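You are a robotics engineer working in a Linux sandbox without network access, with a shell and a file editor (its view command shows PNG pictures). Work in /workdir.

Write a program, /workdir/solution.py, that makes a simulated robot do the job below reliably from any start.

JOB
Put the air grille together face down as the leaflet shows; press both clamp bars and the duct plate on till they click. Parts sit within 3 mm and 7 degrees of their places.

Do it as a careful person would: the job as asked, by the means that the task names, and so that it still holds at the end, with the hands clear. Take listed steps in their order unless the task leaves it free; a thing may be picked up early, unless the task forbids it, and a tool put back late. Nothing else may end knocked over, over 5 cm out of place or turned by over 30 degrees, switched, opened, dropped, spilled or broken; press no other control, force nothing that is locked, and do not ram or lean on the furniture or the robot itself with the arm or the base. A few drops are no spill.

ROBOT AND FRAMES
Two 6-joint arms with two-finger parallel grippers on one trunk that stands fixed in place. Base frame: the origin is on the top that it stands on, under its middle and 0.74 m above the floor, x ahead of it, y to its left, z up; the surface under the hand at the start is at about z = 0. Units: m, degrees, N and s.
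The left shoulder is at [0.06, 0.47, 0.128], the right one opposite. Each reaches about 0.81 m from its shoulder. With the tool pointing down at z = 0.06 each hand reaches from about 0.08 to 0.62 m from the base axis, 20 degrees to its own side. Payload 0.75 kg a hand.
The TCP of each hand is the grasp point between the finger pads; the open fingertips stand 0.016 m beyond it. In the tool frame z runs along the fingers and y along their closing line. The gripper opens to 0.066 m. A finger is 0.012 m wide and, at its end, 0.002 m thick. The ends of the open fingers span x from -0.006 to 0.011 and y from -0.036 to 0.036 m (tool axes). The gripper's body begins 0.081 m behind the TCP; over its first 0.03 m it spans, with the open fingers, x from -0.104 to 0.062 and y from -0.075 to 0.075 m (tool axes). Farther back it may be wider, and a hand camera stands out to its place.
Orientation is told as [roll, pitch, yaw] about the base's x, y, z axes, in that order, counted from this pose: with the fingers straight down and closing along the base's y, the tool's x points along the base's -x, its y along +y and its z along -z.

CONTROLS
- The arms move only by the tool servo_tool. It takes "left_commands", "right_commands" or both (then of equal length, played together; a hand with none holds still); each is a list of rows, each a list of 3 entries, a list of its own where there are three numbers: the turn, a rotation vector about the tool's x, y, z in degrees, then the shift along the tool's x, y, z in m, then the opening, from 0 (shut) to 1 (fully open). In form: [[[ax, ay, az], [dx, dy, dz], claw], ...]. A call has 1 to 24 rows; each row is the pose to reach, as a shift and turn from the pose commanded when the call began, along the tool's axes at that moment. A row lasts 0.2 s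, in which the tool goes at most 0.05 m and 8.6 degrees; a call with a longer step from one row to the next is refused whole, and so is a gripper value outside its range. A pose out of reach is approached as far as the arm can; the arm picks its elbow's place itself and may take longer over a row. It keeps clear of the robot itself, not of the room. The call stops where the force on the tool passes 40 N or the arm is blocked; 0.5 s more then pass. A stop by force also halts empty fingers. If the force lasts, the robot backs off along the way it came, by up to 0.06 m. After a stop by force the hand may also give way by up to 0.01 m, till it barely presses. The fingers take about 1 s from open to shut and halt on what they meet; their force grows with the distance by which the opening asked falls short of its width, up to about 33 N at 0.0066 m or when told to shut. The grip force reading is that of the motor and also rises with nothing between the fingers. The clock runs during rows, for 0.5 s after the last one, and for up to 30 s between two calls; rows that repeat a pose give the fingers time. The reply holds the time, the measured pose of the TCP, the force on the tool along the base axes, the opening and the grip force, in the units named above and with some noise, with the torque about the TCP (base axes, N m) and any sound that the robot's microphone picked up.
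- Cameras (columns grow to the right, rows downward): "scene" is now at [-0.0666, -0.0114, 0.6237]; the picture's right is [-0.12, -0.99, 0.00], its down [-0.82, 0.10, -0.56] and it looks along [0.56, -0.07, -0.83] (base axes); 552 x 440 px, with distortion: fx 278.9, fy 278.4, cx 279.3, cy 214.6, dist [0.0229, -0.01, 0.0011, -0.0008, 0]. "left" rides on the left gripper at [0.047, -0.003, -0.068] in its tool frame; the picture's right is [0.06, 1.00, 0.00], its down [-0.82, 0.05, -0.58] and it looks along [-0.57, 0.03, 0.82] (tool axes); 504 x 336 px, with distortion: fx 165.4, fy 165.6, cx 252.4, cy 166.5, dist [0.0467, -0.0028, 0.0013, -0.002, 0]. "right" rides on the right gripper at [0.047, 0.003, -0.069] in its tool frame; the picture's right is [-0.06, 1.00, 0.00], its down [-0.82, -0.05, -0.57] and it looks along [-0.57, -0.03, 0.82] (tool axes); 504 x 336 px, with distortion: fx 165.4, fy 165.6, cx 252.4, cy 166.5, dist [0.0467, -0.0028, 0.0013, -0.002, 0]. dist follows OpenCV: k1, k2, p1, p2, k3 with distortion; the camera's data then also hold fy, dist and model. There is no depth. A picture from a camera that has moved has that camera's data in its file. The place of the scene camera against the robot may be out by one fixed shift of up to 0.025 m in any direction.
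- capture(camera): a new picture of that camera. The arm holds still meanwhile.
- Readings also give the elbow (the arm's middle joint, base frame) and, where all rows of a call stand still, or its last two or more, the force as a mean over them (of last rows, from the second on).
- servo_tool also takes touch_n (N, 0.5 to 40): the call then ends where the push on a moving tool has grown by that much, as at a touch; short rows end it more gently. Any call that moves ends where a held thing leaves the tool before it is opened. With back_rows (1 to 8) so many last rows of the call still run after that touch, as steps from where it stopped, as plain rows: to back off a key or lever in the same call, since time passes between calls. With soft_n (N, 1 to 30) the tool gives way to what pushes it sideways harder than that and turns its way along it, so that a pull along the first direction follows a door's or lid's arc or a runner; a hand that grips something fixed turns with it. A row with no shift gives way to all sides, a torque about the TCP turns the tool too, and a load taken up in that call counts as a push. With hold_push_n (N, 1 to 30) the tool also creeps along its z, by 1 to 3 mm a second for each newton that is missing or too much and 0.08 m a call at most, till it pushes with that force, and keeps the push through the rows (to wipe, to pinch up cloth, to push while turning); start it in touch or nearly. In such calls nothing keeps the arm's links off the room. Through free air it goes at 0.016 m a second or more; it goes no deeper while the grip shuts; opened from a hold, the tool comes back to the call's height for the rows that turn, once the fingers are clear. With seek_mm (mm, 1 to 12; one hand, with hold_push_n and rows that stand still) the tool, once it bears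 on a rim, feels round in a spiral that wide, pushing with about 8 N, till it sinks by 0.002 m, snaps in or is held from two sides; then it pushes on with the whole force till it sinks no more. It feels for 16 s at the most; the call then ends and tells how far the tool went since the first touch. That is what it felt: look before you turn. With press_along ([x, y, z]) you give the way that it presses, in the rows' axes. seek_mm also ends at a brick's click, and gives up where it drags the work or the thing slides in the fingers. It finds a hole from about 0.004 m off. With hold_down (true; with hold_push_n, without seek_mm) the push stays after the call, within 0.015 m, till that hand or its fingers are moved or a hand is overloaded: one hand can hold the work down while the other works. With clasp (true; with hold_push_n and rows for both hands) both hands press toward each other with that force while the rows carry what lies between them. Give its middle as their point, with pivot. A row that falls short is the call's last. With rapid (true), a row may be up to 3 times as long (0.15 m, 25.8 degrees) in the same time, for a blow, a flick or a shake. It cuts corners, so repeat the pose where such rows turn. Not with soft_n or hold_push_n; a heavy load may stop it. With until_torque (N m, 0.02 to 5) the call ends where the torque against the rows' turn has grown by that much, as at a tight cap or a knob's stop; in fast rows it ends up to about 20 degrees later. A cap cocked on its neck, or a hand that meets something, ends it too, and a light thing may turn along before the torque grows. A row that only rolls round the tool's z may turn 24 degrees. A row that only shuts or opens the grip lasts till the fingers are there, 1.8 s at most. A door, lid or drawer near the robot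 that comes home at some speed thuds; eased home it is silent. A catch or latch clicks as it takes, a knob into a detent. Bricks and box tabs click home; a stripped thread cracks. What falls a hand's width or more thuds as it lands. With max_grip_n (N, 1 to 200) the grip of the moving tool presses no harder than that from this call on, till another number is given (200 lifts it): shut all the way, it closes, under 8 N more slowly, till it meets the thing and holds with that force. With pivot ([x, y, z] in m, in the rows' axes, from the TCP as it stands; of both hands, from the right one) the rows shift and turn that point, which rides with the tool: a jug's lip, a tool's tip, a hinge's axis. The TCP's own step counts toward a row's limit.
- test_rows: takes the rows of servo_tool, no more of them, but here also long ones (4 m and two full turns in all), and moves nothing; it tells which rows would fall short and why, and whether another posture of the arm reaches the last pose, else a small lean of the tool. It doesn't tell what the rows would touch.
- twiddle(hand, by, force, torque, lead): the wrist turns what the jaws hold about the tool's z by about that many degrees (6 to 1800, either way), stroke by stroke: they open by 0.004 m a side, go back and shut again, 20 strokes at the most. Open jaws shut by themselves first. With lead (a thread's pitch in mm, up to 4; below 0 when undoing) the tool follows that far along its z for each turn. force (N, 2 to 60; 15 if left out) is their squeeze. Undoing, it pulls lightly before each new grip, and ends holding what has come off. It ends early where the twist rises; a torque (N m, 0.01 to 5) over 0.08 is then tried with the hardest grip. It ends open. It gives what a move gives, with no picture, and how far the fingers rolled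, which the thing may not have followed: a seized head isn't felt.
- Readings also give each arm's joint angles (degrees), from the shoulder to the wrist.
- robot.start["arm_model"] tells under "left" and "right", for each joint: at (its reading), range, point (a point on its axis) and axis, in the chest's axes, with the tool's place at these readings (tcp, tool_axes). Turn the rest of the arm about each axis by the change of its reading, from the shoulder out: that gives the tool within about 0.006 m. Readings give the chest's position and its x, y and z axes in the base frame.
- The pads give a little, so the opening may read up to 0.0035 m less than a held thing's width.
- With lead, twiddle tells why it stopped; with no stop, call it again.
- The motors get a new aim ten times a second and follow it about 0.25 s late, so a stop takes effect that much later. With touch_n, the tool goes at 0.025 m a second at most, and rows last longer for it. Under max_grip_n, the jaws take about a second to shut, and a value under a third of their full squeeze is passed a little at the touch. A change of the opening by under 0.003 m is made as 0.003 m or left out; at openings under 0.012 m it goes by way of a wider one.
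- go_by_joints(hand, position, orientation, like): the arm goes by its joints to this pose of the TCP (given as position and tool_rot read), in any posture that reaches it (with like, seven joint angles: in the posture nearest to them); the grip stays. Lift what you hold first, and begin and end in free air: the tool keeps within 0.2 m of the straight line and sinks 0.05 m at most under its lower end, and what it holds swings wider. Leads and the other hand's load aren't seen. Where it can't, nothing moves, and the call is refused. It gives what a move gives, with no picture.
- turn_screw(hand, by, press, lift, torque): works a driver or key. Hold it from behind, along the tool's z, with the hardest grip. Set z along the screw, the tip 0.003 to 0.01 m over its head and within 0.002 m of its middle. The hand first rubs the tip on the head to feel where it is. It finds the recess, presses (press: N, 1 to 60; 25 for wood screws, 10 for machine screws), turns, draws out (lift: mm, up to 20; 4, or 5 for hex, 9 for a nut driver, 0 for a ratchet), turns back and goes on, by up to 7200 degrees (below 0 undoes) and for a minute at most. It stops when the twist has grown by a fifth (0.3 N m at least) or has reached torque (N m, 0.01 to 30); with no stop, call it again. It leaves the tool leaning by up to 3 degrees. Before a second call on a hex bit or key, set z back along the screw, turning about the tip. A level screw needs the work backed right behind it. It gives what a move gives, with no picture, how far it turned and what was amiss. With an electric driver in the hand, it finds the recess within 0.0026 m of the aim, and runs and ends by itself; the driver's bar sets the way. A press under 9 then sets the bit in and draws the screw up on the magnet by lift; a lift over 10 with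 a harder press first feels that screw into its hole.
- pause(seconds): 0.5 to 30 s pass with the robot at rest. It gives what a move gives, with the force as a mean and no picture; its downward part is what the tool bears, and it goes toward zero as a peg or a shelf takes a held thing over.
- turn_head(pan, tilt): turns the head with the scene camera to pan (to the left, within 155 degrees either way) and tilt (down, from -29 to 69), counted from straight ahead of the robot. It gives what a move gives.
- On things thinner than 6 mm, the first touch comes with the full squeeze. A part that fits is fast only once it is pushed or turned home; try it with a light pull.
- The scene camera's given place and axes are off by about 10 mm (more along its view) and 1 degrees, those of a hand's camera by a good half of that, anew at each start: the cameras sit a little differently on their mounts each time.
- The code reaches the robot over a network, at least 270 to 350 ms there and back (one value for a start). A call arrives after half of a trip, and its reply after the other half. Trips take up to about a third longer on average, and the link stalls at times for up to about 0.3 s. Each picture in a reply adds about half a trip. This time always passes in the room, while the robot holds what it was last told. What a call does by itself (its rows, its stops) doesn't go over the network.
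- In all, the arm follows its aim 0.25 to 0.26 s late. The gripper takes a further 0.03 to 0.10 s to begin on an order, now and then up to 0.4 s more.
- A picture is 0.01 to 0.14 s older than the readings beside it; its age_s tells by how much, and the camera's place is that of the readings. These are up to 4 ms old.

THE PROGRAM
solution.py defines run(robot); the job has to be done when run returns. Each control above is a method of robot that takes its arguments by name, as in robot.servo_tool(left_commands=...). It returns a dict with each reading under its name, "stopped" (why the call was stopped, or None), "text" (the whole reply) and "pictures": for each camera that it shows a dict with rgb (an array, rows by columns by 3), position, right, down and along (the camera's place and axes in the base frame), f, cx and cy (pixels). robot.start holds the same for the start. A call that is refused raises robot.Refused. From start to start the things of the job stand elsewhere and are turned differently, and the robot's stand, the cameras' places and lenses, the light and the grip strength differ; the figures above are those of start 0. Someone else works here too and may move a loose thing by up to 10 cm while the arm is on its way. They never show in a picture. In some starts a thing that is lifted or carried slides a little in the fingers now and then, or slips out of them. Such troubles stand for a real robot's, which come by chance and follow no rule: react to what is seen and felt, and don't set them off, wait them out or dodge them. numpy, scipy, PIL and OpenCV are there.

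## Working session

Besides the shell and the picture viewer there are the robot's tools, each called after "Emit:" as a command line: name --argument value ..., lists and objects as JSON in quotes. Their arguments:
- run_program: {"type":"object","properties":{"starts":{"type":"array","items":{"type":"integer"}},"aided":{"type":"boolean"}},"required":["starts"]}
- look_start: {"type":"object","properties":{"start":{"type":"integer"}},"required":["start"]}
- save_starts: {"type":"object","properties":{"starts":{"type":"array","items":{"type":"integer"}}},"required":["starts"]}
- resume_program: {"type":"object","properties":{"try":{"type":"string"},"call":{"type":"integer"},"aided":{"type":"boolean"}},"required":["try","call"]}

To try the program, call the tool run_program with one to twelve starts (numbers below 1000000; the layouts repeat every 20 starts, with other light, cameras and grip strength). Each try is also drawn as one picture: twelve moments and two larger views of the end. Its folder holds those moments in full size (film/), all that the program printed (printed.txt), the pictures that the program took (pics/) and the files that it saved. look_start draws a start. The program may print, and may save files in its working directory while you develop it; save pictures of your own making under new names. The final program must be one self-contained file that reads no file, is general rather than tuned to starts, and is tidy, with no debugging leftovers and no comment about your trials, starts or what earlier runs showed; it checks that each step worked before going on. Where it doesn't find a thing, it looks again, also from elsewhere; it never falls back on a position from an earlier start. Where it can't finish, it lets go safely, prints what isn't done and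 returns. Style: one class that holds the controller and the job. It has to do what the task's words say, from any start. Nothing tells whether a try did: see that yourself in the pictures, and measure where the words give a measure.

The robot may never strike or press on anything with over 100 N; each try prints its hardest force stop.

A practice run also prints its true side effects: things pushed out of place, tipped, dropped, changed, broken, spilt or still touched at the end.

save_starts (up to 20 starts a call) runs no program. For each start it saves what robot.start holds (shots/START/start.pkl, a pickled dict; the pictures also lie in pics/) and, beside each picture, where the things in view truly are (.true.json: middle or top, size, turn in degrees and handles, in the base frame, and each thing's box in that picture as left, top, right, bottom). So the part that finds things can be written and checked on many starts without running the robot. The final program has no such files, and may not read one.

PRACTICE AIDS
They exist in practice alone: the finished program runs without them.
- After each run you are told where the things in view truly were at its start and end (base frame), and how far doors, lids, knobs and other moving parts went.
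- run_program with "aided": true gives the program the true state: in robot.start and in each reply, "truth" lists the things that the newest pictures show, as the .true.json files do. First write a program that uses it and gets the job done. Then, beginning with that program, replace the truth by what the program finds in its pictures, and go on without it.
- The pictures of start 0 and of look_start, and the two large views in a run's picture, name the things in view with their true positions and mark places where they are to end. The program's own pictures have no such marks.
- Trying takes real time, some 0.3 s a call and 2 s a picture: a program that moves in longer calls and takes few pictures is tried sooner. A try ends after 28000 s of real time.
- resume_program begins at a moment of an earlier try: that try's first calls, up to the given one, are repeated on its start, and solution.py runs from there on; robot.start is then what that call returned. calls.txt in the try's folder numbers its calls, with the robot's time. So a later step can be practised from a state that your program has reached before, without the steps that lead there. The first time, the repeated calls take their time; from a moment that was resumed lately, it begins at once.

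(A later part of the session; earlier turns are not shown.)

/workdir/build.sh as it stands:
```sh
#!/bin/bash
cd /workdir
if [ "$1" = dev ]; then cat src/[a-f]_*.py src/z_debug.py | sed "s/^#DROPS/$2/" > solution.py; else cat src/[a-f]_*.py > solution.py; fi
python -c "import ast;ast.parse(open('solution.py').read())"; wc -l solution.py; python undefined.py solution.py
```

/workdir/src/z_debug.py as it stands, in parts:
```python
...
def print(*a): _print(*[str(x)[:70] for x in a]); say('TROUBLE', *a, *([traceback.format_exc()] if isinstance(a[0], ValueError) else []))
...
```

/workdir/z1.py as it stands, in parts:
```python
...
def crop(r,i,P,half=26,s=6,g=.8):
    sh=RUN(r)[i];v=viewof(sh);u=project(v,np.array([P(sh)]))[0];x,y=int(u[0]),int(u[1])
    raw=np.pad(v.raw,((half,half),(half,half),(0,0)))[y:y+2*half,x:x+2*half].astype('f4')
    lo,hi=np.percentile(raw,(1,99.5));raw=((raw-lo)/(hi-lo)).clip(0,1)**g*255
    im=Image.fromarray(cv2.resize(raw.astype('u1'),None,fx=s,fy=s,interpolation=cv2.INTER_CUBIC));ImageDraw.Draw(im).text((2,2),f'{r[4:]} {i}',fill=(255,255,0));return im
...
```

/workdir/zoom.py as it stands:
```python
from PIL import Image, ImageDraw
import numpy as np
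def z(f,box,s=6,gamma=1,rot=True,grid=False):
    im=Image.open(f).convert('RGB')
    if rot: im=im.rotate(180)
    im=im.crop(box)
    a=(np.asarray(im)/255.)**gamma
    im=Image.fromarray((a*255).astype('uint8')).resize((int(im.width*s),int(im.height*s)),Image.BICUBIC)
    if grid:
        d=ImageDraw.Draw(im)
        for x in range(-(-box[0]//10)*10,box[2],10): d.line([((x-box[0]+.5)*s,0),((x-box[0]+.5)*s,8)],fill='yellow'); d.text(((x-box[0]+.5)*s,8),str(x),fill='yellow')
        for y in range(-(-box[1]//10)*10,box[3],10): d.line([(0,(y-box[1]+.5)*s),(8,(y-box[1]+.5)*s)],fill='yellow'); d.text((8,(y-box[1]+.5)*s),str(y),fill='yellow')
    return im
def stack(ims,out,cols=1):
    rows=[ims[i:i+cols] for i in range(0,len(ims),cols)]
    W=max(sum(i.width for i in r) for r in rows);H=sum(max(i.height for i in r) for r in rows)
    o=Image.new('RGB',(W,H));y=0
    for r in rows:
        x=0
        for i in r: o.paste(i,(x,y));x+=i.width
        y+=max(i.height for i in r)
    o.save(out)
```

View /workdir/v/a.png

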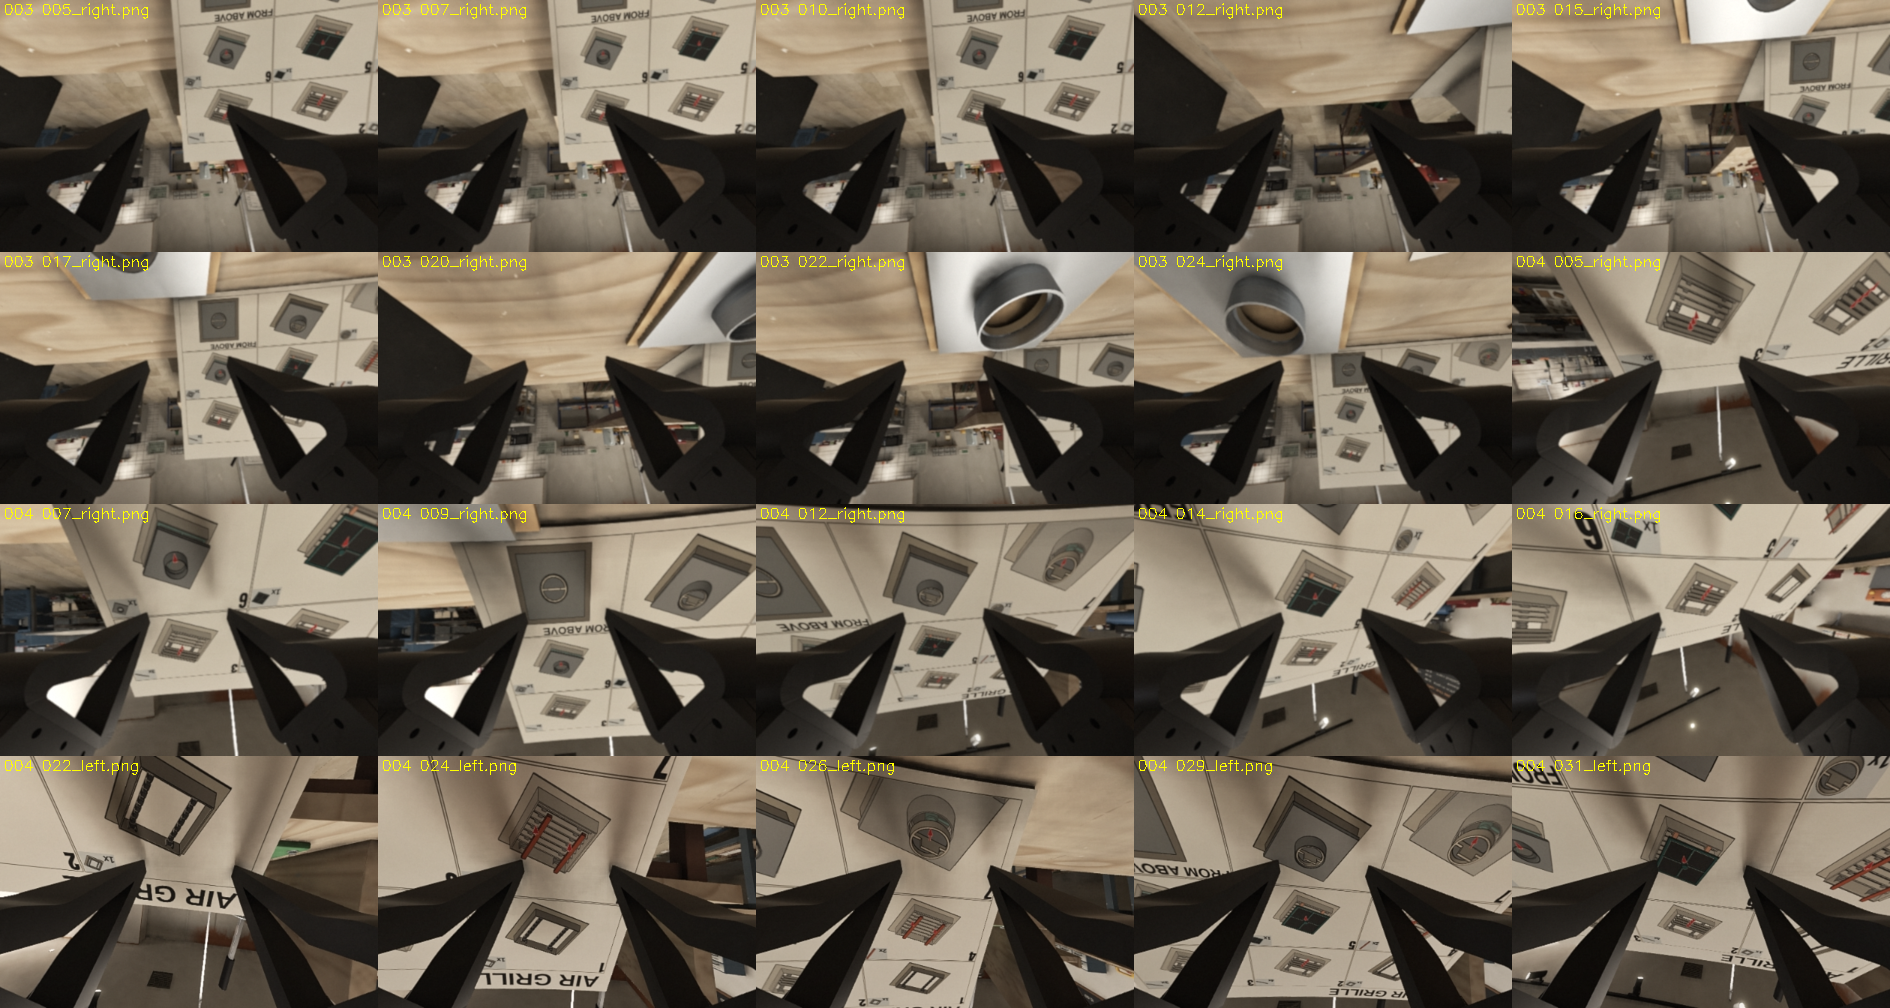

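```bash
cd /workdir && python - <<'E'
import cv2,numpy as np
a=cv2.imread('runs/004_start0/pics/005_right.png');b=cv2.imread('runs/004_start0/pics/016_right.png');c=cv2.imread('runs/004_start0/pics/009_right.png')
def cr(im,x0,y0,w,h,s): return cv2.resize(cv2.rotate(im[y0:y0+h,x0:x0+w],cv2.ROTATE_180),(600,600),interpolation=cv2.INTER_CUBIC)
cv2.imwrite('v/a.png',np.hstack([cr(b,200,65,100,100,6),cr(a,375,0,129,129,4),cr(a,180,0,150,150,4)]))
E
```

```text
(no output)
```

View /workdir/v/a.png

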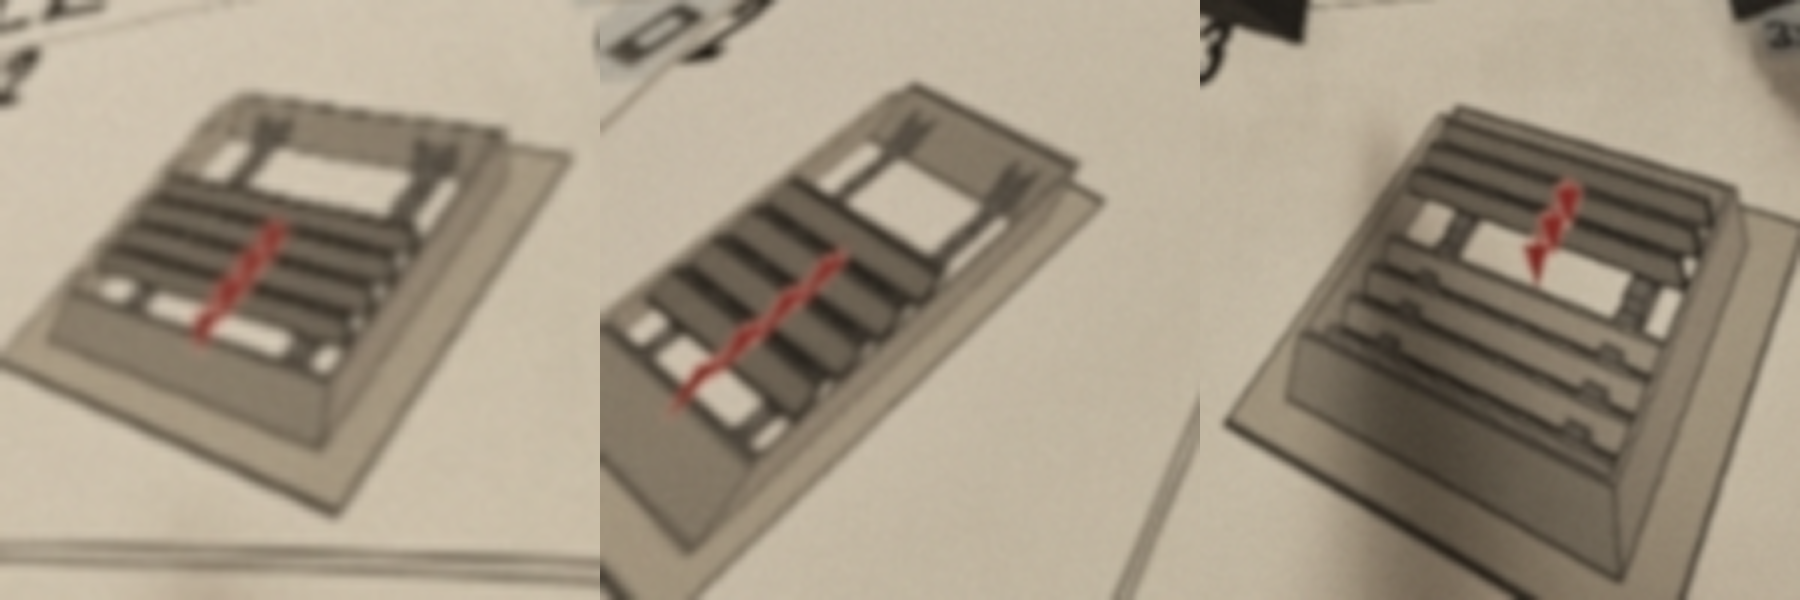

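```bash
cd /workdir && ./build.sh && rm -rf src_v7 && cp -r src src_v7 && grep -n "truth\|open(\|pickle\|import" solution.py; md5sum solution.py
```

```text
1448 solution.py
undefined []
no attr [] unused methods [] unused globals [] long []
7:import re
8:from functools import partial
9:from itertools import product
10:from types import SimpleNamespace as Record
12:import cv2
13:import numpy as np
14:from numpy.linalg import inv, norm
15:from scipy.optimize import least_squares
16:from scipy.spatial import ConvexHull
17:from scipy.spatial.transform import Rotation
c696c4d930d567cfa4783f7f16c70d54  solution.py
```

Emit:
run_program --starts '[300,301,302,303,304,305,306,307,308,309]'

```text
start 300: the program ran to its end; ended at 792 s after 367 calls; force stops 0; side effects: none; picture: runs/031_start300/film.png
truly, at the start (base frame, m): grille frame middle [0.335, 0.02, 0.022], turned -84.0 degrees; grille slat middle [0.225, 0.27, 0.019], turned -90.0 degrees; grille slat middle [0.253, 0.27, 0.019], turned -90.0 degrees; grille slat middle [0.281, 0.27, 0.019], turned -90.0 degrees; grille slat middle [0.309, 0.27, 0.019], turned -90.0 degrees; grille slat middle [0.337, 0.27, 0.019], turned -90.0 degrees; grille slat middle [0.365, 0.27, 0.019], turned -90.0 degrees; grille slat middle [0.393, 0.27, 0.019], turned -90.0 degrees; filter cassette middle [0.237, -0.291, 0.021], turned 123.0 degrees; draught shutter middle [0.537, 0.302, 0.028], turned -70.0 degrees; clamp bar middle [0.427, 0.27, 0.014], turned 0.0 degrees; clamp bar middle [0.459, 0.27, 0.014], turned 0.0 degrees; duct plate middle [0.485, -0.225, 0.032], turned -90.0 degrees; grille slat board middle [0.38, 0.27, 0.009], turned -90.0 degrees; grille filter board middle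 [0.39, -0.225, 0.005], turned -90.0 degrees; air grille leaflet middle [0.676, 0.02, 0.133], turned -90.0 degrees
truly, at the end (base frame, m): grille frame middle [0.337, 0.016, 0.022], turned -83.0 degrees; draught shutter middle [0.337, 0.015, 0.079], turned -83.0 degrees; duct plate middle [0.337, 0.016, 0.059], turned -173.0 degrees; grille slat board middle [0.38, 0.27, 0.009], turned -90.0 degrees; grille filter board middle [0.39, -0.225, 0.005], turned -90.0 degrees
The grille is assembled.

start 301: the program ran to its end; ended at 1085 s after 505 calls; force stops 0; side effects: none; picture: runs/031_start301/film.png
truly, at the start (base frame, m): grille frame middle [0.37, 0.02, 0.022], turned 2.0 degrees; grille slat middle [0.219, 0.288, 0.019], turned -95.0 degrees; grille slat middle [0.247, 0.285, 0.019], turned -95.0 degrees; grille slat middle [0.275, 0.283, 0.019], turned -95.0 degrees; grille slat middle [0.303, 0.28, 0.019], turned -95.0 degrees; grille slat middle [0.331, 0.278, 0.019], turned -95.0 degrees; grille slat middle [0.359, 0.276, 0.019], turned -95.0 degrees; grille slat middle [0.387, 0.273, 0.019], turned -95.0 degrees; filter cassette middle [0.25, -0.293, 0.021], turned -179.0 degrees; draught shutter middle [0.523, 0.301, 0.028], turned 2.0 degrees; clamp bar middle [0.42, 0.27, 0.014], turned -5.0 degrees; clamp bar middle [0.468, 0.136, 0.005], turned -95.0 degrees; duct plate middle [0.485, -0.225, 0.032], turned -90.0 degrees; grille filter board middle [0.39, -0.225, 0.005], turned -90.0 degrees; grille slat board middle [0.374, 0.274, 0.009], turned -95.0 degrees; air grille leaflet middle [0.676, 0.02, 0.133], turned -90.0 degrees
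truly, at the end (base frame, m): grille frame middle [0.379, 0.008, 0.022], turned 1.0 degrees; draught shutter middle [0.38, 0.008, 0.079], turned 0.0 degrees; duct plate middle [0.379, 0.008, 0.059], turned -179.0 degrees; grille slat board middle [0.373, 0.274, 0.009], turned -95.0 degrees; grille filter board middle [0.39, -0.225, 0.005], turned -90.0 degrees
The grille is assembled.

start 302: the program ran to its end; ended at 864 s after 372 calls; force stops 0; side effects: none; picture: runs/031_start302/film.png
truly, at the start (base frame, m): grille frame middle [0.29, 0.009, 0.022], turned -78.0 degrees; grille slat middle [0.168, 0.27, 0.019], turned -86.0 degrees; grille slat middle [0.196, 0.272, 0.019], turned -86.0 degrees; grille slat middle [0.224, 0.274, 0.019], turned -86.0 degrees; grille slat middle [0.252, 0.276, 0.019], turned -86.0 degrees; grille slat middle [0.28, 0.277, 0.019], turned -86.0 degrees; grille slat middle [0.308, 0.279, 0.019], turned -86.0 degrees; grille slat middle [0.336, 0.281, 0.019], turned -86.0 degrees; filter cassette middle [0.247, -0.25, 0.021], turned -89.0 degrees; draught shutter middle [0.46, 0.288, 0.028], turned -86.0 degrees; clamp bar middle [0.37, 0.283, 0.014], turned 4.0 degrees; clamp bar middle [0.402, 0.285, 0.014], turned 4.0 degrees; duct plate middle [0.442, -0.247, 0.032], turned -89.0 degrees; grille slat board middle [0.323, 0.28, 0.009], turned -86.0 degrees; grille filter board middle [0.347, -0.249, 0.005], turned -89.0 degrees; air grille leaflet middle [0.628, 0.002, 0.133], turned -89.0 degrees
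truly, at the end (base frame, m): grille frame middle [0.291, 0.007, 0.022], turned -78.0 degrees; draught shutter middle [0.292, 0.007, 0.079], turned -78.0 degrees; duct plate middle [0.291, 0.007, 0.059], turned -78.0 degrees; grille slat board middle [0.322, 0.28, 0.009], turned -86.0 degrees; grille filter board middle [0.347, -0.249, 0.005], turned -89.0 degrees
The grille is assembled.

start 303: the program ran to its end; ended at 859 s after 384 calls; force stops 0; side effects: none; picture: runs/031_start303/film.png
truly, at the start (base frame, m): grille frame middle [0.295, 0.017, 0.022], turned 2.0 degrees; grille slat middle [0.225, 0.27, 0.019], turned -90.0 degrees; grille slat middle [0.253, 0.27, 0.019], turned -90.0 degrees; grille slat middle [0.281, 0.27, 0.019], turned -90.0 degrees; grille slat middle [0.309, 0.27, 0.019], turned -90.0 degrees; grille slat middle [0.337, 0.27, 0.019], turned -90.0 degrees; grille slat middle [0.365, 0.27, 0.019], turned -90.0 degrees; grille slat middle [0.393, 0.27, 0.019], turned -90.0 degrees; filter cassette middle [0.227, -0.236, 0.021], turned -75.0 degrees; draught shutter middle [0.569, 0.324, 0.026], turned 94.0 degrees; clamp bar middle [0.427, 0.27, 0.014], turned 0.0 degrees; clamp bar middle [0.459, 0.27, 0.014], turned 0.0 degrees; duct plate middle [0.487, -0.222, 0.032], turned -90.0 degrees; grille slat board middle [0.38, 0.27, 0.009], turned -90.0 degrees; grille filter board middle [0.392, -0.221, 0.005], turned -90.0 degrees; air grille leaflet middle [0.679, 0.023, 0.133], turned -90.0 degrees
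truly, at the end (base frame, m): grille frame middle [0.299, 0.011, 0.022], turned 2.0 degrees; draught shutter middle [0.299, 0.011, 0.079], turned -179.0 degrees; duct plate middle [0.299, 0.011, 0.059], turned -88.0 degrees; grille slat board middle [0.38, 0.27, 0.009], turned -90.0 degrees; grille filter board middle [0.392, -0.221, 0.005], turned -90.0 degrees
The grille is assembled.

start 304: the program ran to its end; ended at 835 s after 388 calls; force stops 0; side effects: none; picture: runs/031_start304/film.png
truly, at the start (base frame, m): grille frame middle [0.292, -0.018, 0.022], turned -83.0 degrees; grille slat middle [0.166, 0.238, 0.019], turned -89.0 degrees; grille slat middle [0.194, 0.239, 0.019], turned -89.0 degrees; grille slat middle [0.222, 0.239, 0.019], turned -89.0 degrees; grille slat middle [0.25, 0.239, 0.019], turned -89.0 degrees; grille slat middle [0.278, 0.24, 0.019], turned -89.0 degrees; grille slat middle [0.306, 0.24, 0.019], turned -89.0 degrees; grille slat middle [0.334, 0.24, 0.019], turned -89.0 degrees; filter cassette middle [0.198, -0.26, 0.021], turned -23.0 degrees; draught shutter middle [0.481, 0.264, 0.028], turned -170.0 degrees; clamp bar middle [0.368, 0.241, 0.014], turned 1.0 degrees; clamp bar middle [0.4, 0.241, 0.014], turned 1.0 degrees; duct plate middle [0.435, -0.275, 0.032], turned -90.0 degrees; grille slat board middle [0.321, 0.24, 0.009], turned -89.0 degrees; air grille leaflet middle [0.626, -0.03, 0.133], turned -90.0 degrees; grille filter board middle [0.34, -0.275, 0.005], turned -90.0 degrees
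truly, at the end (base frame, m): grille frame middle [0.296, -0.017, 0.022], turned -84.0 degrees; draught shutter middle [0.296, -0.019, 0.079], turned 96.0 degrees; duct plate middle [0.296, -0.017, 0.059], turned -84.0 degrees; grille filter board middle [0.34, -0.275, 0.005], turned -90.0 degrees; grille slat board middle [0.323, 0.24, 0.009], turned -89.0 degrees
The grille is assembled.

start 305: the program ran to its end; ended at 861 s after 402 calls; force stops 0; side effects: none; picture: runs/031_start305/film.png
truly, at the start (base frame, m): grille frame middle [0.285, -0.029, 0.022], turned -90.0 degrees; grille slat middle [0.171, 0.216, 0.019], turned -89.0 degrees; grille slat middle [0.199, 0.217, 0.019], turned -89.0 degrees; grille slat middle [0.227, 0.217, 0.019], turned -89.0 degrees; grille slat middle [0.255, 0.218, 0.019], turned -89.0 degrees; grille slat middle [0.283, 0.219, 0.019], turned -89.0 degrees; grille slat middle [0.311, 0.22, 0.019], turned -89.0 degrees; grille slat middle [0.339, 0.22, 0.019], turned -89.0 degrees; filter cassette middle [0.24, -0.275, 0.021], turned -90.0 degrees; draught shutter middle [0.469, 0.32, 0.028], turned 67.0 degrees; clamp bar middle [0.372, 0.221, 0.014], turned 1.0 degrees; clamp bar middle [0.404, 0.222, 0.014], turned 1.0 degrees; duct plate middle [0.435, -0.275, 0.032], turned -90.0 degrees; grille slat board middle [0.326, 0.22, 0.009], turned -89.0 degrees; grille filter board middle [0.34, -0.275, 0.005], turned -90.0 degrees; air grille leaflet middle [0.626, -0.03, 0.133], turned -90.0 degrees
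truly, at the end (base frame, m): grille frame middle [0.289, -0.034, 0.022], turned -90.0 degrees; draught shutter middle [0.289, -0.033, 0.079], turned -90.0 degrees; duct plate middle [0.289, -0.034, 0.059], turned -90.0 degrees; grille filter board middle [0.34, -0.275, 0.005], turned -90.0 degrees; grille slat board middle [0.326, 0.22, 0.009], turned -89.0 degrees
The grille is assembled.

start 306: the program ran to its end; ended at 903 s after 435 calls; force stops 0; side effects: none; picture: runs/031_start306/film.png
truly, at the start (base frame, m): grille frame middle [0.38, -0.033, 0.022], turned -170.0 degrees; grille slat middle [0.22, 0.218, 0.019], turned -88.0 degrees; grille slat middle [0.248, 0.219, 0.019], turned -88.0 degrees; grille slat middle [0.276, 0.22, 0.019], turned -88.0 degrees; grille slat middle [0.304, 0.221, 0.019], turned -88.0 degrees; grille slat middle [0.332, 0.221, 0.019], turned -88.0 degrees; grille slat middle [0.36, 0.222, 0.019], turned -88.0 degrees; grille slat middle [0.388, 0.223, 0.019], turned -88.0 degrees; filter cassette middle [0.227, -0.291, 0.021], turned 175.0 degrees; draught shutter middle [0.56, 0.296, 0.027], turned 132.0 degrees; clamp bar middle [0.422, 0.224, 0.014], turned 2.0 degrees; clamp bar middle [0.454, 0.225, 0.014], turned 2.0 degrees; duct plate middle [0.485, -0.275, 0.032], turned -90.0 degrees; grille slat board middle [0.375, 0.223, 0.009], turned -88.0 degrees; grille filter board middle [0.39, -0.275, 0.005], turned -90.0 degrees; air grille leaflet middle [0.676, -0.03, 0.133], turned -90.0 degrees
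truly, at the end (base frame, m): grille frame middle [0.388, -0.035, 0.022], turned 168.0 degrees; draught shutter middle [0.387, -0.034, 0.079], turned 166.0 degrees; duct plate middle [0.388, -0.035, 0.059], turned -102.0 degrees; grille filter board middle [0.39, -0.275, 0.005], turned -90.0 degrees; grille slat board middle [0.375, 0.223, 0.009], turned -88.0 degrees
The grille is assembled.

start 307: the program ran to its end; ended at 768 s after 355 calls; force stops 0; side effects: none; picture: runs/031_start307/film.png
truly, at the start (base frame, m): grille frame middle [0.312, 0.051, 0.022], turned -100.0 degrees; grille slat middle [0.225, 0.32, 0.019], turned -90.0 degrees; grille slat middle [0.253, 0.32, 0.019], turned -90.0 degrees; grille slat middle [0.281, 0.32, 0.019], turned -90.0 degrees; grille slat middle [0.309, 0.32, 0.019], turned -90.0 degrees; grille slat middle [0.337, 0.32, 0.019], turned -90.0 degrees; grille slat middle [0.365, 0.32, 0.019], turned -90.0 degrees; grille slat middle [0.393, 0.32, 0.019], turned -90.0 degrees; filter cassette middle [0.269, -0.188, 0.021], turned -100.0 degrees; draught shutter middle [0.571, 0.345, 0.026], turned 129.0 degrees; clamp bar middle [0.427, 0.32, 0.014], turned 0.0 degrees; clamp bar middle [0.459, 0.32, 0.014], turned 0.0 degrees; duct plate middle [0.494, -0.206, 0.032], turned -89.0 degrees; grille slat board middle [0.38, 0.32, 0.009], turned -90.0 degrees; grille filter board middle [0.399, -0.208, 0.005], turned -89.0 degrees; air grille leaflet middle [0.681, 0.042, 0.133], turned -89.0 degrees
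truly, at the end (base frame, m): grille frame middle [0.318, 0.046, 0.022], turned -101.0 degrees; draught shutter middle [0.318, 0.047, 0.079], turned 79.0 degrees; duct plate middle [0.318, 0.046, 0.059], turned -11.0 degrees; grille slat board middle [0.381, 0.32, 0.009], turned -90.0 degrees; grille filter board middle [0.399, -0.208, 0.005], turned -89.0 degrees
The grille is assembled.

start 308: the program ran to its end; ended at 863 s after 394 calls; force stops 0; side effects: none; picture: runs/031_start308/film.png
truly, at the start (base frame, m): grille frame middle [0.288, -0.016, 0.022], turned 88.0 degrees; grille slat middle [0.167, 0.275, 0.019], turned -97.0 degrees; grille slat middle [0.195, 0.271, 0.019], turned -97.0 degrees; grille slat middle [0.223, 0.268, 0.019], turned -97.0 degrees; grille slat middle [0.251, 0.264, 0.019], turned -97.0 degrees; grille slat middle [0.279, 0.261, 0.019], turned -97.0 degrees; grille slat middle [0.306, 0.257, 0.019], turned -97.0 degrees; grille slat middle [0.334, 0.254, 0.019], turned -97.0 degrees; filter cassette middle [0.19, -0.254, 0.021], turned -75.0 degrees; draught shutter middle [0.504, 0.282, 0.028], turned 100.0 degrees; clamp bar middle [0.368, 0.249, 0.014], turned -7.0 degrees; clamp bar middle [0.427, 0.311, 0.014], turned -12.0 degrees; duct plate middle [0.435, -0.275, 0.032], turned -90.0 degrees; grille slat board middle [0.321, 0.255, 0.009], turned -97.0 degrees; air grille leaflet middle [0.626, -0.03, 0.133], turned -90.0 degrees; grille filter board middle [0.34, -0.275, 0.005], turned -90.0 degrees
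truly, at the end (base frame, m): grille frame middle [0.294, -0.024, 0.022], turned 88.0 degrees; draught shutter middle [0.294, -0.023, 0.079], turned 88.0 degrees; duct plate middle [0.294, -0.024, 0.059], turned -92.0 degrees; grille filter board middle [0.34, -0.275, 0.005], turned -90.0 degrees; grille slat board middle [0.321, 0.255, 0.009], turned -97.0 degrees
The grille is assembled.

start 309: the program ran to its end; ended at 972 s after 417 calls; force stops 0; side effects: none; picture: runs/031_start309/film.png
truly, at the start (base frame, m): grille frame middle [0.217, 0.023, 0.022], turned -91.0 degrees; grille slat middle [0.113, 0.258, 0.019], turned -85.0 degrees; grille slat middle [0.141, 0.26, 0.019], turned -85.0 degrees; grille slat middle [0.169, 0.263, 0.019], turned -85.0 degrees; grille slat middle [0.197, 0.265, 0.019], turned -85.0 degrees; grille slat middle [0.225, 0.268, 0.019], turned -85.0 degrees; grille slat middle [0.253, 0.27, 0.019], turned -85.0 degrees; grille slat middle [0.281, 0.272, 0.019], turned -85.0 degrees; filter cassette middle [0.14, -0.187, 0.021], turned 171.0 degrees; draught shutter middle [0.429, 0.351, 0.028], turned -89.0 degrees; clamp bar middle [0.315, 0.275, 0.014], turned 5.0 degrees; clamp bar middle [0.422, 0.2, 0.014], turned 161.0 degrees; duct plate middle [0.356, -0.321, 0.032], turned -96.0 degrees; air grille leaflet middle [0.576, 0.02, 0.133], turned -90.0 degrees; grille slat board middle [0.268, 0.271, 0.009], turned -85.0 degrees; grille filter board middle [0.29, -0.225, 0.005], turned -90.0 degrees
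truly, at the end (base frame, m): grille frame middle [0.22, 0.024, 0.022], turned -89.0 degrees; draught shutter middle [0.221, 0.025, 0.079], turned -90.0 degrees; duct plate middle [0.22, 0.024, 0.059], turned -89.0 degrees; grille slat board middle [0.268, 0.271, 0.009], turned -85.0 degrees; grille filter board middle [0.29, -0.225, 0.005], turned -90.0 degrees
the clamp bar is not where it was
The grille is assembled.
```

```bash
cd /workdir; ls runs/031_start306; ls runs/031_start306/film; ls runs/031_start306/pics | head -12; ls runs/031_start306/pics | wc -l; head -20 runs/031_start306/calls.txt | cut -c1-200; grep -c . runs/031_start306/calls.txt; grep -i "snap\|heard" runs/031_start306/calls.txt | head; cat pm.py
```

```text
calls.txt
film
film.png
pics
printed.txt
solution.py
00_0s.png
01_38s.png
02_90s.png
03_131s.png
04_168s.png
05_217s.png
06_300s.png
07_372s.png
08_462s.png
09_569s.png
10_793s.png
11_903s.png
000_left.json
000_left.png
000_right.json
000_right.png
000_scene.json
000_scene.png
006_scene.json
006_scene.png
009_right.json
009_right.png
012_right.json
012_right.png
220
1 1.5 s go_by_joints
2 2.5 s go_by_joints
3 5.9 s servo_tool
4 9.7 s servo_tool
5 10.0 s capture
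6 32.0 s servo_tool
7 32.3 s capture
8 38.5 s servo_tool
9 38.8 s capture
10 49.6 s servo_tool
11 49.8 s capture
12 54.9 s servo_tool
13 55.4 s capture
14 60.6 s servo_tool
15 65.1 s servo_tool
16 65.3 s capture
17 71.5 s servo_tool
18 71.8 s capture
19 85.1 s servo_tool
20 85.4 s capture
435
import sys,glob,os
from PIL import Image,ImageDraw
from zoom import stack
# pm.py RUN t0 t1 cols scale: montage of a run's own pictures by robot time
r,a,b,c,s=sys.argv[1],float(sys.argv[2]),float(sys.argv[3]),int(sys.argv[4]),float(sys.argv[5])
caps=[l.split() for l in open(f'runs/{r}/calls.txt') if 'capture' in l]
ims=[]
for cap,f in zip(caps,sorted(glob.glob(f'runs/{r}/pics/*.png'))[3:]):
    if a<=float(cap[1])<=b:
        im=Image.open(f).convert('RGB');im=im.resize((int(im.width*s),int(im.height*s)));ImageDraw.Draw(im).text((2,2),f'#{cap[0]} {cap[1]}s '+os.path.basename(f),fill=(255,255,0));ims.append(im)
stack(ims,'v/a.png',c);print(len(ims))
```

View /workdir/runs/031_start306/film.png

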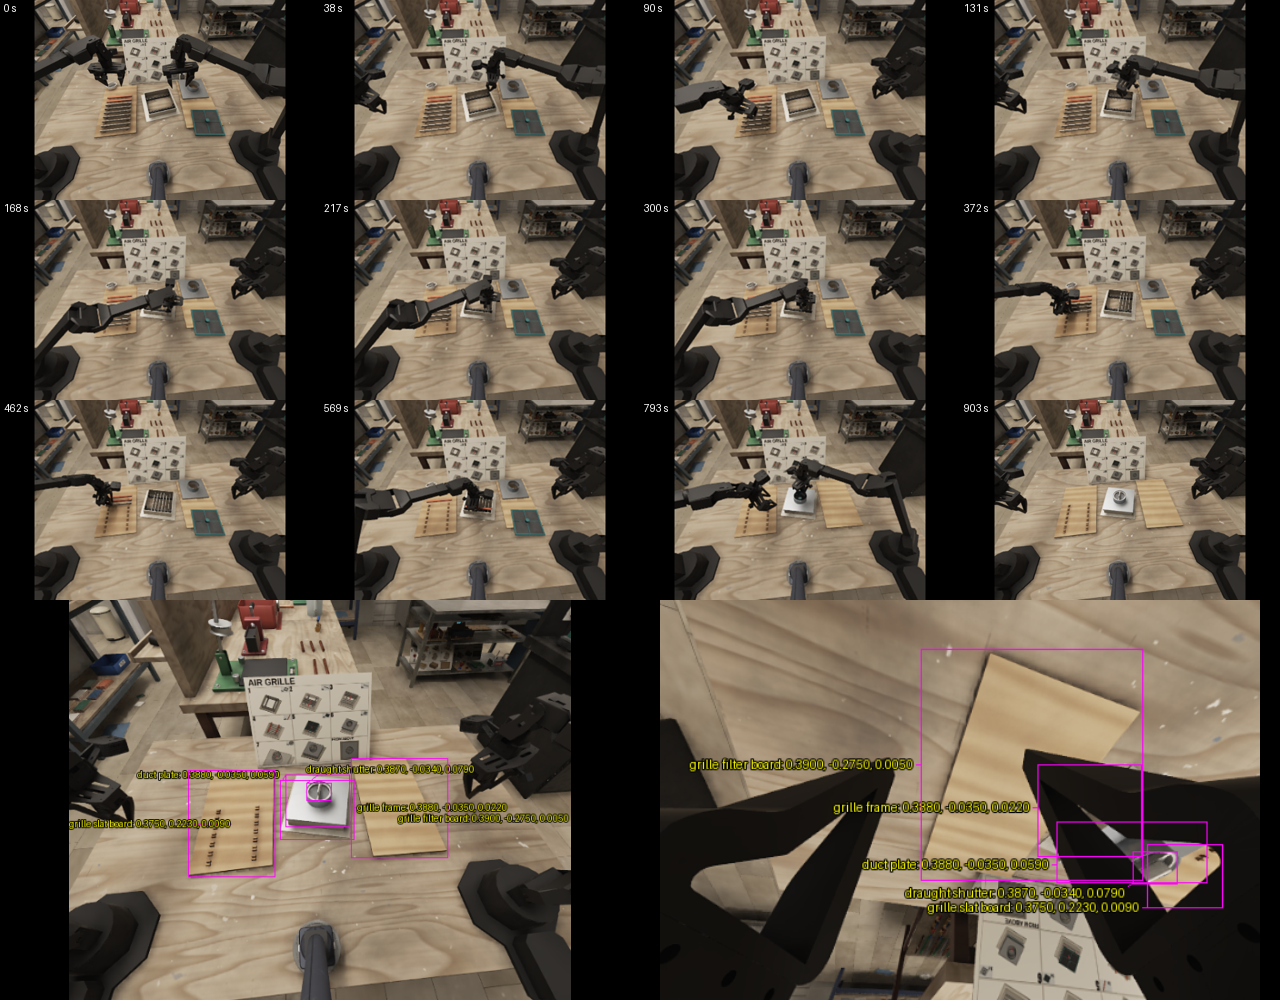

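```bash
cd /workdir && cat > inside.py <<'E'
import sys,glob,os,re
from PIL import Image,ImageDraw
from zoom import stack
# inside.py RUN: the watcher's pictures before the cassette and before the plate
ims=[]
for d in sorted(glob.glob(f'runs/{sys.argv[1]}_*')):
    fs=sorted(glob.glob(d+'/pics/*.png'))[3:]
    seq=''.join(os.path.basename(f).split('_')[1][0] for f in fs)
    hits=[m.start()+2 for m in re.finditer('rrlll',seq) if m.start()>50]
    for i in hits[:1]+hits[-1:]:
        im=Image.open(fs[i]).convert('RGB').crop((130,20,374,220)).resize((463,380),Image.BICUBIC).point(lambda v:255*(v/255)**.75)
        ImageDraw.Draw(im).text((2,2),d[5:]+' '+os.path.basename(fs[i]),fill=(255,255,0));ims.append(im)
    print(d,hits,len(seq))
stack(ims,'v/a.png',4)
E
python inside.py 031
```

```text
runs/031_start300 [77, 85] 98
runs/031_start301 [77, 94, 101] 115
runs/031_start302 [86, 94] 105
runs/031_start303 [75, 82] 96
runs/031_start304 [79, 87] 99
runs/031_start305 [82, 89] 100
runs/031_start306 [86, 93] 107
runs/031_start307 [79, 86] 98
runs/031_start308 [83, 90] 102
runs/031_start309 [95, 103] 119
```

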